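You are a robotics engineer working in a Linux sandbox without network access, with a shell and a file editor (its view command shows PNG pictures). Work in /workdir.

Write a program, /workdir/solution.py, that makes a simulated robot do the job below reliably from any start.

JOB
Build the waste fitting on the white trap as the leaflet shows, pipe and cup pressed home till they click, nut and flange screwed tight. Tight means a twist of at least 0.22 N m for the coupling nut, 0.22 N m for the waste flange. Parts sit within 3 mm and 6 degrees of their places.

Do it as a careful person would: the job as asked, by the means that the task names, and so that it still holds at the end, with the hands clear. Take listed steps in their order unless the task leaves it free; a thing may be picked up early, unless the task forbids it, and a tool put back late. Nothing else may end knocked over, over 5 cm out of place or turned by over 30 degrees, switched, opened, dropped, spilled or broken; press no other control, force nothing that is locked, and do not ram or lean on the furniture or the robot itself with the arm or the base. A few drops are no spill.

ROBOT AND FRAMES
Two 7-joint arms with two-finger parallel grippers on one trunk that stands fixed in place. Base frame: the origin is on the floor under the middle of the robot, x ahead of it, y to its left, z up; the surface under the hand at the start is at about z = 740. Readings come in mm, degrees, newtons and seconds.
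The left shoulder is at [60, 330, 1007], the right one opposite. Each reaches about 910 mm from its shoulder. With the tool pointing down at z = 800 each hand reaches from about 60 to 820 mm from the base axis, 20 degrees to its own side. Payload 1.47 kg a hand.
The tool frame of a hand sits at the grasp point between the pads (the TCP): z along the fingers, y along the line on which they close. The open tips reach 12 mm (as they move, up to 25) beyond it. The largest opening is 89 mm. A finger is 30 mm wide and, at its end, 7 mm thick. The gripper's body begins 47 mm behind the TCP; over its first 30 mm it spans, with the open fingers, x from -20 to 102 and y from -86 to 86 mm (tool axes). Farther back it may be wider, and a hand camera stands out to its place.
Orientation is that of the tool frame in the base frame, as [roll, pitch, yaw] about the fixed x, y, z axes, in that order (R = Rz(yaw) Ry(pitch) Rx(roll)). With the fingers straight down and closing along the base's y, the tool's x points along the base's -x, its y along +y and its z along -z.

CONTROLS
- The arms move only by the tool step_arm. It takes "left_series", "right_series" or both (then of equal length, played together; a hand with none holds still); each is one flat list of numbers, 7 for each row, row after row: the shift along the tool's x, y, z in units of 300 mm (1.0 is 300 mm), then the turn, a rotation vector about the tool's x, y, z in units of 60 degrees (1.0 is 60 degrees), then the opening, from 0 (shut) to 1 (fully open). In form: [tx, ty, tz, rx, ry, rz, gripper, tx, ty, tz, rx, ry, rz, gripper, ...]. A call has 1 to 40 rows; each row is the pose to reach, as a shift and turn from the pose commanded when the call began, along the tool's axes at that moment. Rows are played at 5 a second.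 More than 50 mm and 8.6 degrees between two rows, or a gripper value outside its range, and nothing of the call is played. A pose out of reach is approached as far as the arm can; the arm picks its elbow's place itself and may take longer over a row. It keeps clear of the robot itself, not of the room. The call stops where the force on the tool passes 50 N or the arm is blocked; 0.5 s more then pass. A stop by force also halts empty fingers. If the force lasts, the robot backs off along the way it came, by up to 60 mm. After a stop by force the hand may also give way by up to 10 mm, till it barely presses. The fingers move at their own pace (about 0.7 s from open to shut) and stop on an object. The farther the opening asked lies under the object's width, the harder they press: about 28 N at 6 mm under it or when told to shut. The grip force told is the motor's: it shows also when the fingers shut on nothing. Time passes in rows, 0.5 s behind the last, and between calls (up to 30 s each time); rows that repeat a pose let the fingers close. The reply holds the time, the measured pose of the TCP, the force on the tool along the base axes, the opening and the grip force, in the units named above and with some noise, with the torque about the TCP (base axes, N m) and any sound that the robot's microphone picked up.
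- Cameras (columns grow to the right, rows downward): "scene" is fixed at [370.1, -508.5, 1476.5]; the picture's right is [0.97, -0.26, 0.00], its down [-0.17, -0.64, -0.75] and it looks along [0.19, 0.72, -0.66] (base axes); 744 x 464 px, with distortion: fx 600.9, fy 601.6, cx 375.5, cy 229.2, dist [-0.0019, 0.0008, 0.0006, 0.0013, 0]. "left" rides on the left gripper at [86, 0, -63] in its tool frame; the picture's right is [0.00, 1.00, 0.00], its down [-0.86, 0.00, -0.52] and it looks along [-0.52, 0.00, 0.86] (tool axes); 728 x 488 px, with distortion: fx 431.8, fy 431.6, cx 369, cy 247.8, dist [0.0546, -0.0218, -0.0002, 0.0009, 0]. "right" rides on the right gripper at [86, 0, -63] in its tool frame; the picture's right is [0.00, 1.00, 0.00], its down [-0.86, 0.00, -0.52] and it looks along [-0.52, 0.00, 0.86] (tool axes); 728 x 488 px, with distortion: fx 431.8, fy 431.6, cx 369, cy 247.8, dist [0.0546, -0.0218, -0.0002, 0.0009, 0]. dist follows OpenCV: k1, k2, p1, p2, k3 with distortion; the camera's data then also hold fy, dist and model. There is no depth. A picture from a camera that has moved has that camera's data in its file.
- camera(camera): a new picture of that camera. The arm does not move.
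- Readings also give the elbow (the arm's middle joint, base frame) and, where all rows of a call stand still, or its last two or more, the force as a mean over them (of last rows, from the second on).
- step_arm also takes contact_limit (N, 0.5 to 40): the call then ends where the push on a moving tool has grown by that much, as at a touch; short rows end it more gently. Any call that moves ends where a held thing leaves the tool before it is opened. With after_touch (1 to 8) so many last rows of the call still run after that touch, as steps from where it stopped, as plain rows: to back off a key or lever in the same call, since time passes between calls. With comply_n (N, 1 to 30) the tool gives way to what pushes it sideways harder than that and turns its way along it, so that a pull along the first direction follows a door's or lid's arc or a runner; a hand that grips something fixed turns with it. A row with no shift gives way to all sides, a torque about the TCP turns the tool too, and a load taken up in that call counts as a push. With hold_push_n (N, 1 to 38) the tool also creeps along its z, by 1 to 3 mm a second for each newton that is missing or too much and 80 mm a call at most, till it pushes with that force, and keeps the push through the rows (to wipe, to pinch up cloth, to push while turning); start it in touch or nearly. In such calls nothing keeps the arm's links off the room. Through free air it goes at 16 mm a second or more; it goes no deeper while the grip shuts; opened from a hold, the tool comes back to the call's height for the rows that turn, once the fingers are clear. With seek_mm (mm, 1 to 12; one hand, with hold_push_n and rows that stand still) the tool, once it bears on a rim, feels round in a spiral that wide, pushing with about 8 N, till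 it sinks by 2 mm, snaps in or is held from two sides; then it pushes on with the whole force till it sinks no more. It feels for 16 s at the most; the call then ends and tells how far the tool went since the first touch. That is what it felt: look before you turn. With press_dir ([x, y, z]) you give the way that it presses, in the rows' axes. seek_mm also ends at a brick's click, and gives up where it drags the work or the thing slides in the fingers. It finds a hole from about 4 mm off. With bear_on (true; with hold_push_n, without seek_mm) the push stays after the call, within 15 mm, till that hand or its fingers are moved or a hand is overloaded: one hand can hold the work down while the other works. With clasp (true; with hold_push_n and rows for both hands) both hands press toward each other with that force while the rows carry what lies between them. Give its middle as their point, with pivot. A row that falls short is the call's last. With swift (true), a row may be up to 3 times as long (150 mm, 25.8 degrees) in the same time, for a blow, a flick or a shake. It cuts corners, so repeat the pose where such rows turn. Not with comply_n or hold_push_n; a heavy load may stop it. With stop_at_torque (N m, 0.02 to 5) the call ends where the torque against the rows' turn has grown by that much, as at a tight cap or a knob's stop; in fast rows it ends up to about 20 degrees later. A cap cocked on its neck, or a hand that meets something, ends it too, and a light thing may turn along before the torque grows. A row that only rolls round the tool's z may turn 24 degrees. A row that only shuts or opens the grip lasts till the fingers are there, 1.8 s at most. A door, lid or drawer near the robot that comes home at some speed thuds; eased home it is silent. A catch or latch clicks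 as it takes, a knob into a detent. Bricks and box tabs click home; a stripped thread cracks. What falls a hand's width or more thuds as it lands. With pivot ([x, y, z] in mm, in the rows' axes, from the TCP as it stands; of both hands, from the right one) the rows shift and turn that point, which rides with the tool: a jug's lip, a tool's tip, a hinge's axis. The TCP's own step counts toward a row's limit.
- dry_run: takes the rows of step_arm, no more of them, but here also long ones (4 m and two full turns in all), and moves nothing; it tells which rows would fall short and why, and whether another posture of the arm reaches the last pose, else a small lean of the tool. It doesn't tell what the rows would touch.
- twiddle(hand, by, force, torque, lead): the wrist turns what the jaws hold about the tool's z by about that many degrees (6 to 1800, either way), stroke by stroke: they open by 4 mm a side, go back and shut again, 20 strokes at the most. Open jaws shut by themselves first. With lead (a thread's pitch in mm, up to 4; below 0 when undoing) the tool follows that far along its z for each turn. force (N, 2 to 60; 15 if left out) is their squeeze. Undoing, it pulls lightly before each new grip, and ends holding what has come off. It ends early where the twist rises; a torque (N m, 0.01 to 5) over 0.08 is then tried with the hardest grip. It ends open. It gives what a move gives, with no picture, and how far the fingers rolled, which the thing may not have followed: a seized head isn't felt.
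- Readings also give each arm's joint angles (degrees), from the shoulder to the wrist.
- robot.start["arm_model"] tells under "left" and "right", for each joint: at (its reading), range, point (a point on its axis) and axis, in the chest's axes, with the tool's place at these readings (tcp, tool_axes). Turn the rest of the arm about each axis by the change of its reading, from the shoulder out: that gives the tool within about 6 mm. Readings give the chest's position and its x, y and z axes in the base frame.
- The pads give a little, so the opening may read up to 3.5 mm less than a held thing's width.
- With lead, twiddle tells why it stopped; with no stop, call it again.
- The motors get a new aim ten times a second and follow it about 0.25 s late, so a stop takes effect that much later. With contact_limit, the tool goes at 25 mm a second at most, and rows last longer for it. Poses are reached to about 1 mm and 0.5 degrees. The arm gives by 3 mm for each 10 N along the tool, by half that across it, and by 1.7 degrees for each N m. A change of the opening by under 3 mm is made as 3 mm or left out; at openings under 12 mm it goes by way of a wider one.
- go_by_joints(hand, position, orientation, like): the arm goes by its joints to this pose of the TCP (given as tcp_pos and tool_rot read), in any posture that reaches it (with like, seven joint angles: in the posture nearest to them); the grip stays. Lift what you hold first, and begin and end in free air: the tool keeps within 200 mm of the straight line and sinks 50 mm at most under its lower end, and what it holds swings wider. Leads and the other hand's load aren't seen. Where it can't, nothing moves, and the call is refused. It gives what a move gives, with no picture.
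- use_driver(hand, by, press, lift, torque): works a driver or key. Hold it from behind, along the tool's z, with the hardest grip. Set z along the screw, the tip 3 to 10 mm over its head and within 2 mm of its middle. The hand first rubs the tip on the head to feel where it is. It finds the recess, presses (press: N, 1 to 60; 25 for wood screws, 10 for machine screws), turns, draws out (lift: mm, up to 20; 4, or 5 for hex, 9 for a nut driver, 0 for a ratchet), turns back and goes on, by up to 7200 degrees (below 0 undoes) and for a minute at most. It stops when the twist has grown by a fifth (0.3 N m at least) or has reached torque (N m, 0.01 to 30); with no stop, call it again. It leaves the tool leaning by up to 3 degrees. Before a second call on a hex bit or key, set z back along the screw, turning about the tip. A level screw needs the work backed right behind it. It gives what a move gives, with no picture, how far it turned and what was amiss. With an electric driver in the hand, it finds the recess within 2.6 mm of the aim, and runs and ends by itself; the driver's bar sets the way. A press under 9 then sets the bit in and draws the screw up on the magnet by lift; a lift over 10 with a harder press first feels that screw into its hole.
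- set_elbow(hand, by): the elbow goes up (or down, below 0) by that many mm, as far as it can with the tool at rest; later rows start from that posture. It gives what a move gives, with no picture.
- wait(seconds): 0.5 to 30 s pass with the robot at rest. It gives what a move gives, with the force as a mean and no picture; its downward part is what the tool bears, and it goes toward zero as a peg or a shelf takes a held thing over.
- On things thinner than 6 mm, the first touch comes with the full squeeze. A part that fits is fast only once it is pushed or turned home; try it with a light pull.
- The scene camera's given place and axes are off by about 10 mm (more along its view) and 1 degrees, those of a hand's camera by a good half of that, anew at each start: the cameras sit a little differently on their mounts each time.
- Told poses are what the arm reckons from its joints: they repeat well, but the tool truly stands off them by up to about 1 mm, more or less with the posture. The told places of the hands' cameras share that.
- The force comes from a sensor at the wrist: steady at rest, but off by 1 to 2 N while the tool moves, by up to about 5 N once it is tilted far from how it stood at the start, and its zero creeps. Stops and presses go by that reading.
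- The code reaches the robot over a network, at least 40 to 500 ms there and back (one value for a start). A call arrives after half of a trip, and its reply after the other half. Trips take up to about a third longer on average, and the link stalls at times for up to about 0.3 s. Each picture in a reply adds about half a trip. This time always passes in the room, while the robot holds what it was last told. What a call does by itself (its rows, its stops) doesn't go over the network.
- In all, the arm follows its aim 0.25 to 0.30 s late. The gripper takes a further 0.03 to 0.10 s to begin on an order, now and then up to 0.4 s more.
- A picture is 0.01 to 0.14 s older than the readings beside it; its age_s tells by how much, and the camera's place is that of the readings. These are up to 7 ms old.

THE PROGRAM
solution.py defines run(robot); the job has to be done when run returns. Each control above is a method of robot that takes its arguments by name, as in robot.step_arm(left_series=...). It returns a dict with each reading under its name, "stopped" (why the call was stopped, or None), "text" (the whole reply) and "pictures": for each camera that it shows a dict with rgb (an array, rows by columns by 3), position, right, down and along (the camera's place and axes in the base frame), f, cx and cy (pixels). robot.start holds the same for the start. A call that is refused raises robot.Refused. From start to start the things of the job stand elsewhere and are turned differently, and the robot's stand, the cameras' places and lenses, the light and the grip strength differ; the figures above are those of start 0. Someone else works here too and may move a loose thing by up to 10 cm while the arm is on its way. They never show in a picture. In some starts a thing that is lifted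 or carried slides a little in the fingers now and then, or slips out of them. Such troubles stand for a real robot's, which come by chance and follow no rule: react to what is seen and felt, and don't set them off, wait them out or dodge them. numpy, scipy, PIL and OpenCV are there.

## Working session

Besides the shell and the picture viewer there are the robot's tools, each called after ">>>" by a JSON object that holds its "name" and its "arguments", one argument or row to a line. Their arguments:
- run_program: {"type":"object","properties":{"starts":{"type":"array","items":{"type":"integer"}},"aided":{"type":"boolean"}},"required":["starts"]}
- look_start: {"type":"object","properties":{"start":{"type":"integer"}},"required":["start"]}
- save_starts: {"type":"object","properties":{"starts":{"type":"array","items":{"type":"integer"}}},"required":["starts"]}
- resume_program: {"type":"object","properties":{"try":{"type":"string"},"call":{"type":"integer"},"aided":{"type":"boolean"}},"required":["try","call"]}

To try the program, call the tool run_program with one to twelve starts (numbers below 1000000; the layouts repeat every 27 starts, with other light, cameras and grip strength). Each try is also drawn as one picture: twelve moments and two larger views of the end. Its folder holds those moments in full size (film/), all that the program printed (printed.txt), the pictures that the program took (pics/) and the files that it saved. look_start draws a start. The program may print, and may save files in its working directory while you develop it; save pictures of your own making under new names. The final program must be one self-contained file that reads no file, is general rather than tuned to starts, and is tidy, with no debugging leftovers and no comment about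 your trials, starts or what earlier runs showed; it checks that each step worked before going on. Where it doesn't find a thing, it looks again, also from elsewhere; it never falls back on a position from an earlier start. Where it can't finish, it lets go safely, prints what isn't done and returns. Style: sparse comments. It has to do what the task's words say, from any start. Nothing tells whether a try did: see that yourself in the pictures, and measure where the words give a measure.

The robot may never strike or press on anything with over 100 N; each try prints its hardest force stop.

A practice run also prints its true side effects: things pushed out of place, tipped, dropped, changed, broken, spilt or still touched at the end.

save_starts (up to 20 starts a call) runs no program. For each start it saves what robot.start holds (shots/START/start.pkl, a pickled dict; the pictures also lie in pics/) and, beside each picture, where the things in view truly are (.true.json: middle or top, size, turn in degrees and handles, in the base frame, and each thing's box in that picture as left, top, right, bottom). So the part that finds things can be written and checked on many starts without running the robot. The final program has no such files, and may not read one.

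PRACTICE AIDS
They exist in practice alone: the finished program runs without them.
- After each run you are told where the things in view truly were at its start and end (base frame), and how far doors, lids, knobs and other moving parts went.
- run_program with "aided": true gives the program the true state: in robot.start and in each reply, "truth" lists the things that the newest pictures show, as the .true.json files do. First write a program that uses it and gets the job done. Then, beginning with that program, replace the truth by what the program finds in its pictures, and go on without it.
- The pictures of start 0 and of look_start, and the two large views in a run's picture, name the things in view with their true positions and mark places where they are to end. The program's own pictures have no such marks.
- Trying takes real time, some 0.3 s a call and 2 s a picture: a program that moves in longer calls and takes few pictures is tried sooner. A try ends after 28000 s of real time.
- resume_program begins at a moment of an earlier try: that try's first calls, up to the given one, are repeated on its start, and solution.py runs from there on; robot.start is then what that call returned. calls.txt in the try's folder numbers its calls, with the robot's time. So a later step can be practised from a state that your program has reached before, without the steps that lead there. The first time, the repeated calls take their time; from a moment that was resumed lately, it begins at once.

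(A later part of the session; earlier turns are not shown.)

```bash
cd /workdir && wc -l src/*.py && cat src/a_geom.py && cat src/d_hand.py
```

```text
  214 src/a_geom.py
  169 src/b_view.py
  230 src/c_bench.py
  185 src/d_hand.py
  129 src/e_plan.py
  326 src/f_job.py
 1253 total
"""Builds the waste fitting on the trap: pipe, seal, nut, cup, gasket, flange, plug."""
from collections import namedtuple
from itertools import product

import cv2
import numpy as np
from scipy.optimize import linear_sum_assignment
from scipy.spatial.transform import Rotation

UP = np.array([0.0, 0.0, 1.0])
FINGERS_DOWN = np.diag([1.0, -1.0, -1.0])
FULL_OPENING = 88.8


class Trouble(Exception):
    """A step did not work."""


# ---------------------------------------------------------------- geometry

def unit(v):
    return v / (np.linalg.norm(v, axis=-1, keepdims=True) + 1e-12)


def turn(vector):
    return Rotation.from_rotvec(vector, degrees=True).as_matrix()


def turn_of(matrix):
    return Rotation.from_matrix(matrix).as_rotvec(degrees=True)


def angle_between(a, b):
    return float(np.degrees(np.arccos(np.clip(a @ b, -1, 1))))


def swing(a, b):
    """The shortest rotation that takes direction a to direction b."""
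    axis = np.cross(a, b)
    if np.linalg.norm(axis) < 1e-9:
        axis = np.cross(a, [1.0, 0.3, 0.2])
    return turn(unit(axis) * angle_between(a, b))


def wrap(degrees):
    return (degrees + 180.0) % 360.0 - 180.0


def heading(degrees):
    return np.array([np.cos(np.radians(degrees)), np.sin(np.radians(degrees)), 0.0])


def bearing(v):
    return float(np.degrees(np.arctan2(v[1], v[0])))


def attitude(yaw, lean=0.0, roll=0.0):
    """Tool axes: the camera lies toward yaw, and lean swings the fingers that way."""
    return Rotation.from_euler("ZYX", [yaw, -lean, roll], degrees=True).as_matrix() @ FINGERS_DOWN


def attitude_of(axes):
    return Rotation.from_matrix(axes @ FINGERS_DOWN).as_euler("ZYX", degrees=True) * [1, -1, 1]


def tip_reach(opening):
    """How far the finger tips stand beyond the TCP at this opening."""
    return np.sqrt(55.0 ** 2 - (opening / 2 - 8.9) ** 2) - 30.0


def circle(radius, height, count, centre=(0.0, 0.0)):
    a = np.arange(count) * 2 * np.pi / count
    points = np.c_[centre[0] + radius * np.cos(a), centre[1] + radius * np.sin(a), np.full(count, height)]
    return points, np.c_[-np.sin(a), np.cos(a), np.zeros(count)]


class Shape:
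    """A turned part. outline: (radius, height) polygon; rims: (radius, height, +1 if lighter outside
    or -1 if darker, else 0); walls: (radius, from, to) whose sides show as straight edges."""

    def __init__(self, outline, rims, walls=()):
        self.outline = np.array(outline, float)
        self.radius, self.height = self.outline.max(0)
        self.walls = walls
        rings = [circle(r, h, int(2.4 * r)) for r, h, _ in rims]
        self.points = np.vstack([p for p, _ in rings])
        self.tangents = np.vstack([t for _, t in rings])
        self.signs = np.concatenate([np.full(len(p), rim[2]) for (p, _), rim in zip(rings, rims)])
        grid = np.zeros((int(4 * self.height) + 18, int(4 * self.radius) + 10), np.uint8)
        cv2.fillPoly(grid, [np.round((self.outline + [0, 2]) * 4).astype(np.int32)], 1)
        self.filled = cv2.erode(grid, np.ones((3, 3), np.uint8), borderType=cv2.BORDER_REPLICATE) > 0
        air = np.ones((int(self.height) + 141, int(self.radius) + 71), np.uint8)
        cv2.fillPoly(air, [np.round(self.outline + [0, 70]).astype(np.int32)], 0)
        self.distances = cv2.distanceTransform(air, cv2.DIST_L2, 5)

    def gap(self, points):
        """How near the points (own frame) come to the solid, up to 70 mm."""
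        rows = np.clip(points[:, 2] + 70.5, 0, self.distances.shape[0] - 1).astype(int)
        columns = np.minimum(np.hypot(points[:, 0], points[:, 1]) + 0.5, self.distances.shape[1] - 1).astype(int)
        return float(self.distances[rows, columns].min())

    def edges(self, eye):
        points, tangents, signs = [self.points], [self.tangents], [self.signs]
        for radius, low, high in self.walls:
            spread = np.arccos(min(1.0, radius / (np.hypot(eye[0], eye[1]) + 1e-9)))
            heights = np.arange(low + 1.0, high - 0.9, 2.0)
            for a in np.arctan2(eye[1], eye[0]) + np.array([spread, -spread]) if spread > 0.4 else ():
                points.append(np.array([radius * np.cos(a), radius * np.sin(a), 0]) + heights[:, None] * UP)
                tangents.append(np.tile(UP, (len(heights), 1)))
                signs.append(np.zeros(len(heights)))
        return np.vstack(points), np.vstack(tangents), np.concatenate(signs)

    def hides(self, points, eye):
        """Which of the points (own frame) the solid hides from the eye."""
        rays = unit(eye - points)
        ball = np.hypot(self.radius, self.height / 2)
        nearest = ((UP * self.height / 2 - points) * rays).sum(1)
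        steps = np.maximum(nearest - ball, 0.9)[:, None] + np.arange(0, 2 * ball, 0.9)
        x, y, z = (points[:, k, None] + rays[:, k, None] * steps for k in range(3))
        rows = np.clip(4 * z + 8.5, 0, self.filled.shape[0] - 1).astype(int)
        columns = np.minimum(4 * np.sqrt(x * x + y * y) + 0.5, self.filled.shape[1] - 1).astype(int)
        return self.filled[rows, columns].any(1)


class TrapShape(Shape):
    """The trap on its plate; its outlet points along its own x."""
    MOUTH = 92.5

    def __init__(self):
        super().__init__([(0, 5), (36, 5), (36, 54), (31, 54), (30, 65), (19.6, 72), (19.6, self.MOUTH),
                          (17.4, self.MOUTH), (16, 60), (0, 60)], [(17.4, self.MOUTH, 1), (19.6, self.MOUTH, -1)])
        parts = [(self.points, self.tangents, self.signs)]
        along = np.linspace(-0.92, 0.92, 24)[:, None]
        for a in (1, -1):
            parts.append(([55 * a, 0, 5] + along * [0, 70, 0], np.tile([0, 1, 0], (24, 1)), np.zeros(24)))
            parts.append(([0, 70 * a, 5] + along * [55, 0, 0], np.tile([1, 0, 0], (24, 1)), np.zeros(24)))
            parts += [(*circle(4.9, 7.3, 12, (44 * a, 59 * b)), np.full(12, -1)) for b in (1, -1)]
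        self.points, self.tangents, self.signs = (np.concatenate(column) for column in zip(*parts))


def ring(inner, outer, height):
    corners = [(inner, 0), (outer, 0), (outer, height), (inner, height)]
    return Shape(corners, [(r, h, 0) for r, h in corners])


TRAP = TrapShape()
SHAPES = {
    "pipe": Shape([(13.8, 0), (16, 0), (16, 72), (13.8, 72)],
                  [(16, 0, 0), (16, 72, 0), (16.1, 63.1, 0), (16.1, 65.4, 0), (13.8, 0, 0), (13.8, 72, 0)],
                  [(16, 0, 72)]),
    "seal": ring(17.0, 19.8, 8.1),
    "nut": Shape([(20.3, 0), (25, 0), (25, 22.1), (16.6, 22.1), (16.6, 18), (20.3, 18)],
                 [(25, 22.1, 0), (16.6, 22.1, 0), (25, 0, 0), (20.3, 0, 0), (16.6, 18, 0)], [(25, 0, 22)]),
    "cup": Shape([(15.6, 0), (20.4, 0), (20.4, 15.5), (23, 15.5), (23, 36.5), (28, 36.5), (28, 40.1), (23, 40.1),
                  (23, 45.1), (20.2, 45.1), (20.2, 20), (12, 20), (12, 17), (15.6, 17)],
                 [(20.2, 45.1, 0), (23, 45.1, 0), (28, 40.1, 0), (28, 36.5, 0), (20.4, 0, 0), (15.6, 0, 0)],
                 [(20.4, 0, 15), (23, 16, 36)]),
    "gasket": ring(24.2, 28.0, 9.0),
    "flange": Shape([(16, 0), (19.5, 0), (19.5, 20), (29.6, 20), (29.6, 28.1), (17.4, 28.1), (16, 26)],
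                    [(29.6, 28.1, 0), (17.4, 28.1, 0), (29.6, 20, 0), (16, 0, 0), (19.5, 0, 0)], [(19.5, 0, 20)]),
    "plug": Shape([(0, 0), (15, 0), (15, 20), (20, 20), (20, 27.8), (12, 30), (0, 31)],
                  [(19.9, 27.8, 0), (20, 20, 0), (15, 0, 0)], [(15, 0, 20)]),
}


class Thing:
    """A shape at a pose: the middle of its foot, and its axes."""

    def __init__(self, shape, foot, axes=np.eye(3)):
        self.shape, self.foot, self.axes = shape, np.array(foot, float), axes

    @property
    def axis(self):
        return self.axes[:, 2]

    @property
    def middle(self):
        return self.at(self.shape.height / 2)

    @property
    def lowest(self):
        return self.foot[2] + (self.shape.outline @ [-np.hypot(*self.axis[:2]), self.axis[2]]).min()

    @property
    def upright(self):
        return self.axis[2] > 0.8

    @property
    def lying(self):
        return abs(self.axis[2]) <= 0.8

    def at(self, height):
        return self.foot + height * self.axis

    def own(self, points):
        return (points - self.foot) @ self.axes

    def world(self, points):
        return points @ self.axes.T + self.foot

    def moved(self, shift, rotation=np.eye(3)):
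        """Turned about its middle and shifted."""
        return Thing(self.shape, self.middle + shift + rotation @ (self.foot - self.middle), rotation @ self.axes)

    def put_on(self, spot):
        """Resting on the spot's level, with its middle over the spot."""
        return self.moved(spot - [*self.middle[:2], self.lowest])

    def into(self, place, axes):
        return Thing(self.shape, (self.foot - place) @ axes, axes.T @ self.axes)

    def out_of(self, place, axes):
        return Thing(self.shape, place + axes @ self.foot, axes @ self.axes)


# ---------------------------------------------------------------- arms

class Chain:
    """An arm's kinematics."""

    def __init__(self, start, side):
        model = start["arm_model"][side]
        chest, origin = np.array(start["chest axes"], float).T, np.array(start["chest position"], float)
        self.zero, self.limits = np.array(model["at"], float), np.array(model["range"], float)
        self.points = np.array(model["point"]) @ chest.T + origin
        self.spindles = unit(np.array(model["axis"]) @ chest.T)
        self.crosses = [np.cross(np.eye(3), spindle) for spindle in self.spindles]
        self.place, self.axes = chest @ model["tcp"] + origin, chest @ np.array(model["tool_axes"]).T
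        self.shoulder, self.sense = self.points[0], np.sign(self.spindles[0, 2])

    def forward(self, joints):
        rotation, shift, points, spindles = np.eye(3), np.zeros(3), [], []
        for cross, spindle, point, a in zip(self.crosses, self.spindles, self.points, np.radians(joints - self.zero)):
            points.append(rotation @ point + shift)
            spindles.append(rotation @ spindle)
            step = np.eye(3) + np.sin(a) * cross + (1 - np.cos(a)) * cross @ cross
            rotation, shift = rotation @ step, shift + rotation @ (point - step @ point)
        return rotation @ self.place + shift, rotation @ self.axes, np.array(points), np.array(spindles)

    def azimuth(self, place):
        return bearing(place - self.shoulder)

    def solve(self, place, axes):
        """Joint angles with the elbow up that reach the pose well inside all limits, or None."""
        azimuth = self.azimuth(place - 200 * axes[:, 2])
        twist = wrap(attitude_of(axes)[0] - azimuth)
        joints = np.array([self.sense * azimuth, 25, 0, 95, 0, 60, -self.sense * twist])
        ease = np.array([1, 1, 0.2, 1, 1, 1, 1])
        low, high = self.limits[:, 0] + [12, 10, 10, 33, 10, 10, 12], self.limits[:, 1] - 12
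        for _ in range(30):
            reached, rotation, points, spindles = self.forward(joints)
            error = np.r_[(place - reached) / 300, np.radians(turn_of(axes @ rotation.T))]
            if np.linalg.norm(error) < 2e-3:
                return joints
            rates = np.r_[np.cross(spindles, reached - points).T / 300, spindles.T]
            step = ease * (rates.T @ np.linalg.solve(rates * ease @ rates.T + 1e-3 * np.eye(6), error))
            joints = np.clip(joints + np.degrees(step) * min(1, 0.5 / np.abs(step).max()), low, high)
        return None

    def within_reach(self, place, axes):
        """The pose, drawn in or out from the shoulder as far as it takes to be reached."""
        inward = -heading(self.azimuth(place))
        for pull in sorted(range(-150, 300, 15), key=abs):
            if self.solve(place + pull * inward, axes) is not None:
                return place + pull * inward, axes
        raise Trouble("a pose is out of reach")


def box_points(*spans):
    lines = [np.linspace(low, high, 2 + int((high - low) // 16)) for low, high in spans]
    points = np.array(list(product(*lines)))
    return points[((points == points.min(0)) | (points == points.max(0))).any(1)]


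HOUSING = np.vstack([box_points((20, 104), (-25, 25), (-95, -47)), box_points((-40, 42), (-50, 50), (-290, -77)),
                     box_points((-72, -40), (-30, 30), (-175, -105)), box_points((-20, 20), (-45, 45), (-77, -47))])


def hand_points(opening):
    """Points on the outside of the hand, in the tool frame."""
    steps = ((0, 7), (10, 8), (21, 14), (33, 16), (44, 26), (56, 40), (75, 42), (95, 42))
    fingers = [(x, side * (opening / 2 + out), tip_reach(opening) - back)
               for back, thick in steps for out in (0, thick) for x in (-15, -7, 0, 7, 15) for side in (1, -1)]
    return np.vstack([fingers, HOUSING])


class Hand:
    """One arm with its gripper and camera."""

    def __init__(self, robot, side):
        self.robot, self.side = robot, side
        self.chain = Chain(robot.start, side)
        self.home = np.array([400.0, 420.0 * np.sign(self.chain.shoulder[1]), 1020.0]), attitude(0)
        self.mount = np.zeros(6)
        self.trap = None
        self.asked = FULL_OPENING
        self.held = None
        self.sounds = ""
        self.note(robot.start)

    def note(self, reply):
        self.place = np.array(reply[self.side + "_tcp_pos"], float)
        self.axes = Rotation.from_euler("xyz", reply[self.side + "_tool_rot"], degrees=True).as_matrix()
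        self.opening = float(reply[self.side + "_grip_width"])
        self.force = np.array(reply[self.side + "_contact_force"], float)
        self.joints = np.array(reply[self.side + "_joint angles"], float)
        self.sounds += str(reply.get("heard") or "")
        self.stopped = reply.get("stopped") or ""
        if self.held is not None and "left the tool" in self.stopped:
            self.held = None
            raise Trouble("it slipped out of the fingers")
        return reply

    @property
    def load(self):
        return self.held.out_of(self.place, self.axes)

    @property
    def tips(self):
        return self.place + tip_reach(self.opening) * self.axes[:, 2]

    def near(self, place, axes):
        return np.linalg.norm(self.place - place) < 3 and np.linalg.norm(turn_of(axes @ self.axes.T)) < 2

    def look(self):
        picture = self.robot.camera(camera=self.side)["pictures"][self.side]
        return View(picture, self.mount, (self.place, self.axes, self.opening))

    def play(self, poses, **options):
        """Plays poses (place, axes) as the rows of one call."""
        grip = float(np.clip(self.asked / FULL_OPENING, 0, 1))
        series = [float(value) for place, axes in poses
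                  for value in (*((place - self.place) @ self.axes / 300), *(turn_of(self.axes.T @ axes) / 60), grip)]
        self.note(self.robot.step_arm(**{self.side + "_series": series}, **options))

    def path(self, waypoints, step=35.0):
        """Poses along straight lines; the tool turns the way that the wrist's range allows."""
        def state(place, axes):
            angles, azimuth = attitude_of(axes), self.chain.azimuth(place - 200 * axes[:, 2])
            return np.r_[place, azimuth + wrap(angles[0] - azimuth), angles[1:]]

        poses, last = [], state(self.place, self.axes)
        for waypoint in waypoints:
            goal = state(*waypoint)
            change = goal - last
            count = int(max(1, np.ceil(np.linalg.norm(change[:3]) / step), np.ceil(np.abs(change[3:]).sum() / 8)))
            between = (last + change * k / count for k in range(1, count + 1))
            poses += [(s[:3], attitude(*s[3:])) for s in between]
            last = goal
        return poses

    def glide(self, *waypoints, step=35.0, **options):
        """Moves through the waypoints; tells whether a touch ended the move."""
        poses = self.path(waypoints, step)
        while poses:
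            count = 40
            while count > 20 and max(np.linalg.norm(turn_of(self.axes.T @ a)) for _, a in poses[:count]) > 160:
                count -= 5
            self.play(poses[:count], **options)
            if "left the tool" in self.stopped:
                return self.glide(*waypoints, step=step, **options)
            if self.stopped and "contact_limit" not in options:
                raise Trouble("the hand met something on its way")
            if self.stopped or np.linalg.norm(self.place - poses[:count][-1][0]) > 12:
                return bool(self.stopped)
            poses = poses[count:]
        return False

    def shift(self, by, step=35.0, **options):
        return self.glide((self.place + by, self.axes), step=step, **options)

    def settle(self, place, axes, point=np.zeros(3), tolerance=0.45):
        """Corrects till the point (tool frame) stands where it would in that pose."""
        for _ in range(6):
            error = self.place + self.axes @ point - place - axes @ point
            askew = np.linalg.norm(turn_of(axes @ self.axes.T)) > 0.8
            if np.hypot(*error[:2]) < tolerance and abs(error[2]) < 0.9 and not askew:
                return
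            self.glide((place, axes) if askew else (self.place - 0.8 * error, self.axes))

    def jaws(self, opening):
        self.asked = opening
        self.play([(self.place, self.axes)] * 3)

    def push(self, force, rows=8, **options):
        """Pushes straight down with that force, and gives way sideways unless it seeks."""
        self.play([(self.place, self.axes)] * rows, hold_push_n=force, press_dir=(-UP @ self.axes).tolist(),
                  **(options or {"comply_n": 1}))

    def twisted(self):
        joints = self.chain.solve(self.place, self.axes)
        return joints is None or np.abs(joints - self.joints)[[0, 2]].max() > 28

    def repose(self, place, axes):
        """Goes by the joints into the posture with the elbow up."""
        place, axes = self.chain.within_reach(place, axes)
        angles = Rotation.from_matrix(axes).as_euler("xyz", degrees=True)
        self.note(self.robot.go_by_joints(hand=self.side, position=place.tolist(), orientation=angles.tolist(),
                                          like=self.chain.solve(place, axes).tolist()))
```

```bash
cd /workdir && cat src/e_plan.py && cat src/f_job.py
```

```text
# ---------------------------------------------------------------- planning

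# width: the jaws' reading on the part; grip: where along its axis it is taken; deep: how far the tips pass
# that point; wall: for a ring taken by its wall, how far the TCP stands off its axis.
# meets, rests, home: its foot's height over the table where it meets the stack, where it is let go, and when
# it is seated. press: the opening at which the finger tips bear on its top.
Part = namedtuple("Part", "width grip deep wall meets rests home press")
PARTS = {
    "pipe": Part(31.4, 52, 12, 0, 92.5, 67, 66, 21),
    "seal": Part(11.9, 4, 4, 13.9, 138, 136.5, 92.3, 33.4),
    "nut": Part(49.7, 13, 9, 0, 138, 89.5, 82.5, None),
    "cup": Part(54.3, 38, 15, 0, 138, 124.4, 123, 39),
    "gasket": Part(9.2, 4, 4, 23.3, 168, 166.5, 163, 47.5),
    "flange": Part(58.3, 24, 13, 0, 172, 158.8, 152, None),
    "plug": Part(39.7, 24, 9, 0, 180, 165, 160, None),
}
HOVER = 60.0
Pose = namedtuple("Pose", "effort hand place axes")


def ready_opening(name):
    return PARTS[name].width + (12 if PARTS[name].wall else 15)


class Planner:
    """Chooses hands and poses that are within reach and clear of everything on the bench."""

    def __init__(self, bench, hands):
        self.bench, self.hands = bench, hands

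    def rate(self, hand, place, axes, opening, but=None, rises=(0, 30, HOVER)):
        """The pose with a measure of how awkward it is, or None if it cannot be taken from above."""
        if np.linalg.norm(place - 240 * axes[:, 2] - hand.chain.shoulder) > 780:
            return None
        points = hand_points(opening) @ axes.T + place
        room = min((HOUSING @ axes[2]).min() + place[2] - self.bench.table,
                   *(self.bench.room(points + rise * UP, but) for rise in rises))
        joints = hand.chain.solve(place, axes) if room > 2.5 else None
        if joints is None or hand.chain.solve(place + HOVER * UP, axes) is None:
            return None
        yaw, lean, _ = attitude_of(axes)
        twist = abs(wrap(yaw - hand.chain.azimuth(place)))
        effort = 2 * abs(lean) + 0.05 * twist + 0.3 * max(0, 60 - joints[3]) + 0.15 * max(0, 22 - room) ** 2
        return Pose(effort, hand, place, axes)

    @staticmethod
    def easiest(poses):
        return sorted(filter(None, poses), key=lambda pose: pose.effort)

    def grasps(self, name, thing, leans):
        part, poses = PARTS[name], []
        yaws = (bearing(thing.axis), bearing(-thing.axis)) if thing.lying else range(0, 360, 15)
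        for yaw, lean, aside in product(yaws, leans, {part.wall, -part.wall}):
            axes = attitude(yaw, lean)
            place = thing.at(part.grip) + aside * axes[:, 1] + (part.deep - tip_reach(part.width)) * axes[:, 2]
            place[2] = max(place[2], thing.lowest + 2.5 - (hand_points(part.width)[:20] @ axes[2]).min())
            poses += [self.rate(hand, place, axes, ready_opening(name), name) for hand in self.hands]
        return self.easiest(poses)

    def settings(self, hand, name, held):
        """The poses in which the hand holds the part upright on the stack."""
        if held.axis[2] > -0.6:
            return []
        turns = [turn(UP * yaw) @ swing(held.axis, UP) for yaw in range(0, 360, 15)]
        foot = hand.trap.at(PARTS[name].rests + 12)
        return self.easiest(self.rate(hand, foot - axes @ held.foot, axes, ready_opening(name), name)
                            for axes in turns)

    def grasp_for_stack(self, name, thing):
        """A grasp from which the same hand can set the part on the stack, or None."""
        leans = (45,) if thing.lying else (0, 9) if PARTS[name].wall else (0, 10, 20)
        grasps, plans = self.grasps(name, thing, leans), []
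        for hand in self.hands:
            tried = set()
            for grasp in (grasp for grasp in grasps if grasp.hand is hand):
                held = thing.into(grasp.place, grasp.axes)
                kind = tuple(np.round(held.foot / 3))
                if kind not in tried:
                    tried.add(kind)
                    plans += [grasp._replace(effort=grasp.effort + setting.effort / 2)
                              for setting in self.settings(hand, name, held)[:1]]
        return next(iter(self.easiest(plans)), None)

    def laying(self, hand, name, held, axes, handy=True):
        """A pose that lays the held part down at a free spot; if handy, where it can be taken for the stack."""
        here = self.bench.loose[name].middle if name in self.bench.loose else hand.place
        spots = [np.array([x, y, self.bench.table]) for x in range(420, 661, 40) for y in range(-320, 361, 40)]
        for spot in sorted(spots, key=lambda spot: np.linalg.norm(spot - here)):
            if self.bench.room(spot[None] + 10 * UP, name) < 66:
                continue
            turns = [turn(UP * yaw) @ axes for yaw in range(0, 360, 20)]
            laid = [held.out_of(spot, axes).put_on(spot) for axes in turns]
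            poses = self.easiest(self.rate(hand, thing.foot - axes @ held.foot, axes, ready_opening(name), name)
                                 for thing, axes in zip(laid, turns))
            for pose in poses[:8 if laid[0].lying else 1]:
                thing = held.out_of(pose.place, pose.axes)
                if not handy or self.grasp_for_stack(name, thing):
                    return pose
        raise Trouble("there is no room to lay it down")

    def over_stack(self, height, opening, ahead=0):
        """The easiest upright pose with the finger tips at that height of the stack."""
        poses = [self.rate(hand, hand.trap.at(height + tip_reach(opening)),
                           attitude(hand.chain.azimuth(hand.trap.foot) + ahead), opening, rises=(HOVER,))
                 for hand in self.hands]
        if not any(poses):
            raise Trouble("the stack is out of reach")
        return self.easiest(poses)

    def route(self, hand, place, axes, but):
        """Waypoints that take the hand and its load to the pose, over all that is in the way."""
        points = hand_points(max(hand.asked, hand.opening))
        if hand.held is not None:
            points = np.vstack([points, hand.held.world(hand.held.shape.points)])

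        def room(pose):
            world = points @ pose[1].T + pose[0]
            return min(self.bench.room(world, but), world[:, 2].min() - self.bench.table)

        needed = min(18, room((hand.place, hand.axes)) - 1, room((place, axes)) - 1)
        for level in np.arange(max(hand.place[2], place[2]), 1180, 20):
            waypoints = [hand.chain.within_reach(np.r_[end[:2], level], turned)
                         for end, turned in ((hand.place, hand.axes), (place, axes))] + [(place, axes)]
            between = hand.path(waypoints[:2], 12)[len(hand.path(waypoints[:1], 12)) - 1:]
            if min(map(room, between)) >= 18 and min(map(room, hand.path(waypoints, 12))) >= needed:
                return waypoints
        raise Trouble("there is no free way for the hand")


# ---------------------------------------------------------------- the job

TIGHT = 0.38


class Job:
    def __init__(self, robot):
        self.robot = robot
        self.hands = [Hand(robot, side) for side in ("left", "right")]
        self.bench = Bench()
        self.planner = Planner(self.bench, self.hands)
        self.upset = set()
        self.done = []

    # ------------------------------------------------------------ moving

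    def travel(self, hand, place, axes, but=None):
        for other in self.hands:
            if other is not hand and not other.near(*other.home):
                self.move(other, *other.home)
        self.move(hand, place, axes, but)

    def move(self, hand, place, axes, but=None):
        for attempt in range(4):
            if attempt > 1 or hand.twisted():
                high = np.r_[hand.place[:2], max(hand.place[2], self.clear_level(hand))], hand.axes
                hand.glide(hand.chain.within_reach(*high))
                hand.repose(hand.place, hand.axes)
            if attempt and np.linalg.norm(hand.place - place) < 20:
                hand.glide((place, axes))
            else:
                hand.glide(*self.planner.route(hand, place, axes, but))
            if hand.near(place, axes):
                return
        raise Trouble("the hand does not get to its place")

    def clear_level(self, hand):
        top = max(thing.at(thing.shape.height)[2] for thing in self.bench.fixed())
        return top + (90 if hand.held is None else 130)

    # ------------------------------------------------------------ looking

    def prepare(self):
        """Finds the trap, the leaflet and the parts, and calibrates both cameras on the trap."""
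        for hand in self.hands:
            hand.repose(*hand.home)
        views = self.sweep()
        if not (self.bench.find_trap(sum(views, [])) and self.bench.find_leaflet(sum(views, []))):
            views = self.sweep(40, 60)
            if not (self.bench.find_trap(sum(views, [])) and self.bench.find_leaflet(sum(views, []))):
                raise Trouble("the trap or the leaflet's stand is not to be seen")
        for hand, seen in zip(self.hands, views):
            self.calibrate(hand)
            for view in seen:
                view.remount(hand.mount)
        self.bench.table = self.bench.trap.foot[2]
        self.bench.find_leaflet(sum(views, []))
        self.bench.update(sum(views, []))

    def sweep(self, aside=0, higher=0):
        """Views of the whole table from each hand."""
        views = []
        for hand in self.hands:
            views.append([])
            for x, y, lean in ((450, 330, 22), (640, 330, 31), (640, 70, 31), (450, 70, 22)):
                place = np.array([x, (y + aside) * np.sign(hand.home[0][1]), 1020.0 + higher])
                hand.glide(hand.chain.within_reach(place, attitude(0, lean)))
                views[-1].append(hand.look())
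            hand.glide(hand.home)
        return views

    def calibrate(self, hand):
        trap, views = self.bench.trap, []
        for twist, lean, distance in ((-110, 0, 100), (0, 25, 130), (110, 0, 100), (55, 12, 140), (-55, 12, 140)):
            axes = attitude(hand.chain.azimuth(trap.foot) + twist, lean)
            self.travel(hand, *hand.chain.within_reach(trap.at(60) - distance * axes[:, 2], axes))
            views.append(hand.look())
            try:
                hand.mount, hand.trap = calibrate(views, trap)
            except Trouble:
                continue
            self.bench.trap = hand.trap
            return
        raise Trouble("the camera cannot be calibrated on the trap")

    def view_of(self, point, twist=0, distance=170):
        hand = min(self.hands, key=lambda hand: np.linalg.norm(point - hand.chain.shoulder))
        axes = attitude(hand.chain.azimuth(point) + twist, 22)
        hand.asked = FULL_OPENING
        self.travel(hand, *hand.chain.within_reach(point - distance * axes[:, 2] + 20 * UP, axes))
        return hand.look()

    def search(self, name, near):
        """Looks for a part around the point, and then over the whole table."""
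        self.bench.loose.pop(name, None)
        for looks in range(4):
            if looks < 2 and near is not None:
                views = [self.view_of(self.bench.ground(near), twist, 200 + 60 * looks)
                         for twist in ((0,), (70, -70))[looks]]
            elif looks >= 2:
                self.withdraw()
                views = sum(self.sweep(50 * (looks - 2), 50 * (looks - 2)), [])
                self.upset.add(name)
            else:
                continue
            self.bench.update(views, self.upset)
            if name in self.bench.loose:
                return
        raise Trouble("it is not to be found")

    def check_load(self, hand):
        """Finds how the part sits in the fingers now."""
        view, others = hand.look(), self.bench.fixed()
        slack = [1, 0.5, 1, 0.7, 2, 0.3]
        thing, support = view.fit(hand.load, slack, hand.axes, others)
        tilts = [hand.load.moved(0, turn(hand.axes[:, 1] * tilt)) for tilt in range(-24, 25, 8)]
        shifts = lattice(1, 12, 12, basis=hand.axes[:, [0, 2]])
        slid = max((view.slide(tilted, shifts, others) for tilted in tilts), key=lambda found: found[1])[0]
        slid, slid_support = view.fit(slid, [3, 1, 3, 1.5, 6, 0.3], hand.axes, others)
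        if slid_support > support + 0.08:
            thing, support = slid, slid_support
        if support < 0.3:
            raise Trouble("it does not show in the fingers")
        hand.held = thing.into(hand.place, hand.axes)

    def on_stack(self, hand, name):
        """The part as it sits on the stack, seen from above, or None."""
        part = PARTS[name]
        for twist in (0, 70):
            axes = attitude(hand.chain.azimuth(hand.trap.foot) + twist)
            top = max(part.meets, part.rests + SHAPES[name].height)
            hand.asked = FULL_OPENING
            self.travel(hand, *hand.chain.within_reach(hand.trap.at(top + 50), axes))
            view, others = hand.look(), self.bench.fixed()
            middle, span = (part.rests + part.home) / 2, (part.rests - part.home) / 2 + 3
            thing = Thing(SHAPES[name], hand.trap.at(middle))
            thing = view.slide(thing, lattice(0.7, 1.5, 1.5, span), others)[0]
            thing, support = view.fit(thing, [0.7, 0.7, 2, 3, 3, 0.01], others=others)
            if support > 0.4 and np.hypot(*(thing.middle - hand.trap.foot)[:2]) < 3:
                return thing
        return None

    # ------------------------------------------------------------ handling

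    def take(self, name, grasp):
        hand, part = grasp.hand, PARTS[name]
        thing = self.bench.loose[name]
        wanted = thing.into(grasp.place, grasp.axes)
        hand.asked = ready_opening(name)
        self.travel(hand, grasp.place + HOVER * UP, grasp.axes)
        for rise in (HOVER, 20):
            seen, score = self.bench.sight(hand.look(), name, thing, 8, self.bench.fixed())
            if score < 0.35:
                raise Trouble("it is no longer where it was")
            spin = turn(UP * wrap(bearing(seen.axis) - bearing(thing.axis)) * thing.lying)
            thing = self.bench.loose[name] = thing.moved((seen.middle - thing.middle) * [1, 1, 0], spin)
            axes = thing.axes @ wanted.axes.T
            place = thing.foot - axes @ wanted.foot
            if rise == HOVER and hand.glide((place + 20 * UP, axes), step=5, contact_limit=5):
                raise Trouble("something is in the way of the fingers")
        hand.settle(place + 14 * UP, axes, tolerance=0.8)
        if hand.glide((place, axes), step=3, contact_limit=4) and hand.place[2] > place[2] + 2:
            raise Trouble("something is in the way of the fingers")
        hand.settle(place, axes, tolerance=0.8)
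        hand.jaws(0)
        if abs(hand.opening - part.width) > 2.2:
            raise Trouble("the fingers did not get it")
        held = thing.into(hand.place, hand.axes)
        hand.held = held.moved((wanted.middle - held.middle) * [1 if part.wall else 0, 1, 0])
        del self.bench.loose[name]
        hand.shift(HOVER * UP, step=15)
        self.check_load(hand)

    def let_go(self, hand, name):
        part, hand.held = PARTS[name], None
        if part.wall:
            hand.jaws(part.width + 5)
        hand.jaws(part.width + 14)
        hand.shift(HOVER * UP, step=12)

    def lay_down(self, hand, name, handy=True):
        pose = self.planner.laying(hand, name, hand.held, hand.axes, handy)
        self.travel(hand, pose.place + HOVER * UP, pose.axes)
        hand.glide((pose.place + 15 * UP, pose.axes), step=5, contact_limit=4)
        hand.shift(-25 * UP, step=2, contact_limit=3)
        laid = hand.load
        self.let_go(hand, name)
        self.bench.loose[name] = laid

    def fetch(self, name):
        """Takes the part so that it can go on the stack, laying it elsewhere first if need be."""
        for _ in range(4):
            thing = self.bench.loose[name]
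            grasp = self.planner.grasp_for_stack(name, thing)
            if grasp:
                self.take(name, grasp)
                return grasp.hand
            grasps = self.planner.grasps(name, thing, (0, 9, 18, 30))
            if not grasps:
                raise Trouble("no hand can get at it")
            self.take(name, grasps[0])
            self.lay_down(grasps[0].hand, name)
            self.search(name, self.bench.loose[name].middle)
        raise Trouble("it cannot be brought into a handy place")

    def aim(self, hand, height):
        """Holds the part upright over the stack with its foot at that height."""
        axes = swing(hand.load.axis, UP) @ hand.axes
        hand.settle(hand.trap.at(height) - axes @ hand.held.foot, axes, hand.held.foot)

    def set_on(self, hand, name):
        part = PARTS[name]
        poses = self.planner.settings(hand, name, hand.held)
        if not poses:
            raise Trouble("it sits badly in the fingers")
        self.travel(hand, hand.trap.at(part.meets + 25) - poses[0].axes @ hand.held.foot, poses[0].axes)

        def rests():
            return hand.load.foot[2] - hand.trap.foot[2] < part.rests + 2.5

        for attempt in range(3):
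            self.check_load(hand)
            self.aim(hand, part.meets + 10)
            self.check_load(hand)
            self.aim(hand, part.meets + 4)
            hand.shift((part.rests - part.meets - 12) * UP, step=1.5, contact_limit=3)
            if part.wall or not rests():
                hand.push(6)
                hand.push(1.5, 3)
            if not rests():
                self.check_load(hand)
            if not rests() and attempt:
                hand.push(8, seek_mm=4)
                hand.push(1.5, 3)
            if rests():
                return self.let_go(hand, name)
            hand.shift((hand.trap.at(part.meets + 20) - hand.load.foot) * UP, step=6)
        raise Trouble("it does not go on")

    def press(self, hand, name):
        """Presses the part home with the finger tips: to its click, or a ring down to its seat."""
        part, top = PARTS[name], SHAPES[name].height
        poses = self.planner.over_stack(part.rests + top + 6, part.press)
        pose = next((pose for pose in poses if pose.hand is hand), poses[0])
        hand = pose.hand
        hand.asked = part.press
        self.travel(hand, pose.place + 15 * UP, pose.axes)
        hand.settle(pose.place, pose.axes)
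        hand.shift((part.home - part.rests - 10) * UP, step=1.5, contact_limit=3)
        seated = False
        for force in (12, 20, 28, 35, 38, 38):
            if not part.wall and "snap" in hand.sounds:
                break
            before = np.inf
            while before - hand.tips[2] > 0.7:
                before = hand.tips[2]
                hand.push(force)
            seated = hand.tips[2] - hand.trap.foot[2] < part.home + top + 1.2
            if part.wall and seated:
                break
        hand.push(1.5, 5)
        hand.asked = part.press + 8
        hand.shift((hand.trap.at(part.rests + top + 25) - hand.tips) * UP, step=10)
        if not (seated if part.wall else any("snap" in hand.sounds for hand in self.hands)):
            raise Trouble("it does not go home")

    def screw(self, hand, name):
        part = PARTS[name]
        poses = self.planner.over_stack(part.rests + part.grip - part.deep + 1, part.width, 65)
        pose = next((pose for pose in poses if pose.hand is hand), poses[0])
        hand = pose.hand
        hand.asked = ready_opening(name)
        self.travel(hand, pose.place + HOVER * UP, pose.axes)
        if hand.glide((pose.place, pose.axes), step=5, contact_limit=5):
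            raise Trouble("something is in the way of the fingers")
        hand.settle(pose.place, pose.axes)
        hand.note(self.robot.twiddle(hand=hand.side, by=1440, force=20, torque=TIGHT, lead=2.0))
        tight = "rose to the torque" in hand.stopped
        hand.asked = max(hand.opening, ready_opening(name))
        hand.shift(HOVER * UP, step=12)
        if not tight:
            raise Trouble("it does not get tight")

    def fit(self, name):
        part = PARTS[name]
        for hand in self.hands:
            hand.sounds = ""
        if name not in self.bench.loose:
            self.search(name, None)
        hand = self.fetch(name)
        self.set_on(hand, name)
        if self.on_stack(hand, name) is None:
            raise Trouble("it does not sit on the stack")
        if part.press:
            self.press(hand, name)
        elif name != "plug":
            self.screw(hand, name)
        seen = self.on_stack(hand, name)
        if seen is None or abs(seen.foot[2] - hand.trap.foot[2] - part.home) > 2.5:
            raise Trouble("it is not seated")
        self.bench.built[name] = Thing(SHAPES[name], self.bench.trap.at(part.home))

    def withdraw(self):
        for hand in self.hands:
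            hand.asked = FULL_OPENING
            if not hand.near(*hand.home):
                self.move(hand, *hand.home)


def run(robot):
    job = Job(robot)
    job.prepare()
    for name in PARTS:
        for attempt in range(3):
            try:
                job.fit(name)
                break
            except Trouble as trouble:
                print(name, "TROUBLE", trouble)
                if "no longer" not in str(trouble):
                    return
                job.search(name, job.bench.loose[name].middle)
    job.withdraw()
    print("done")
```

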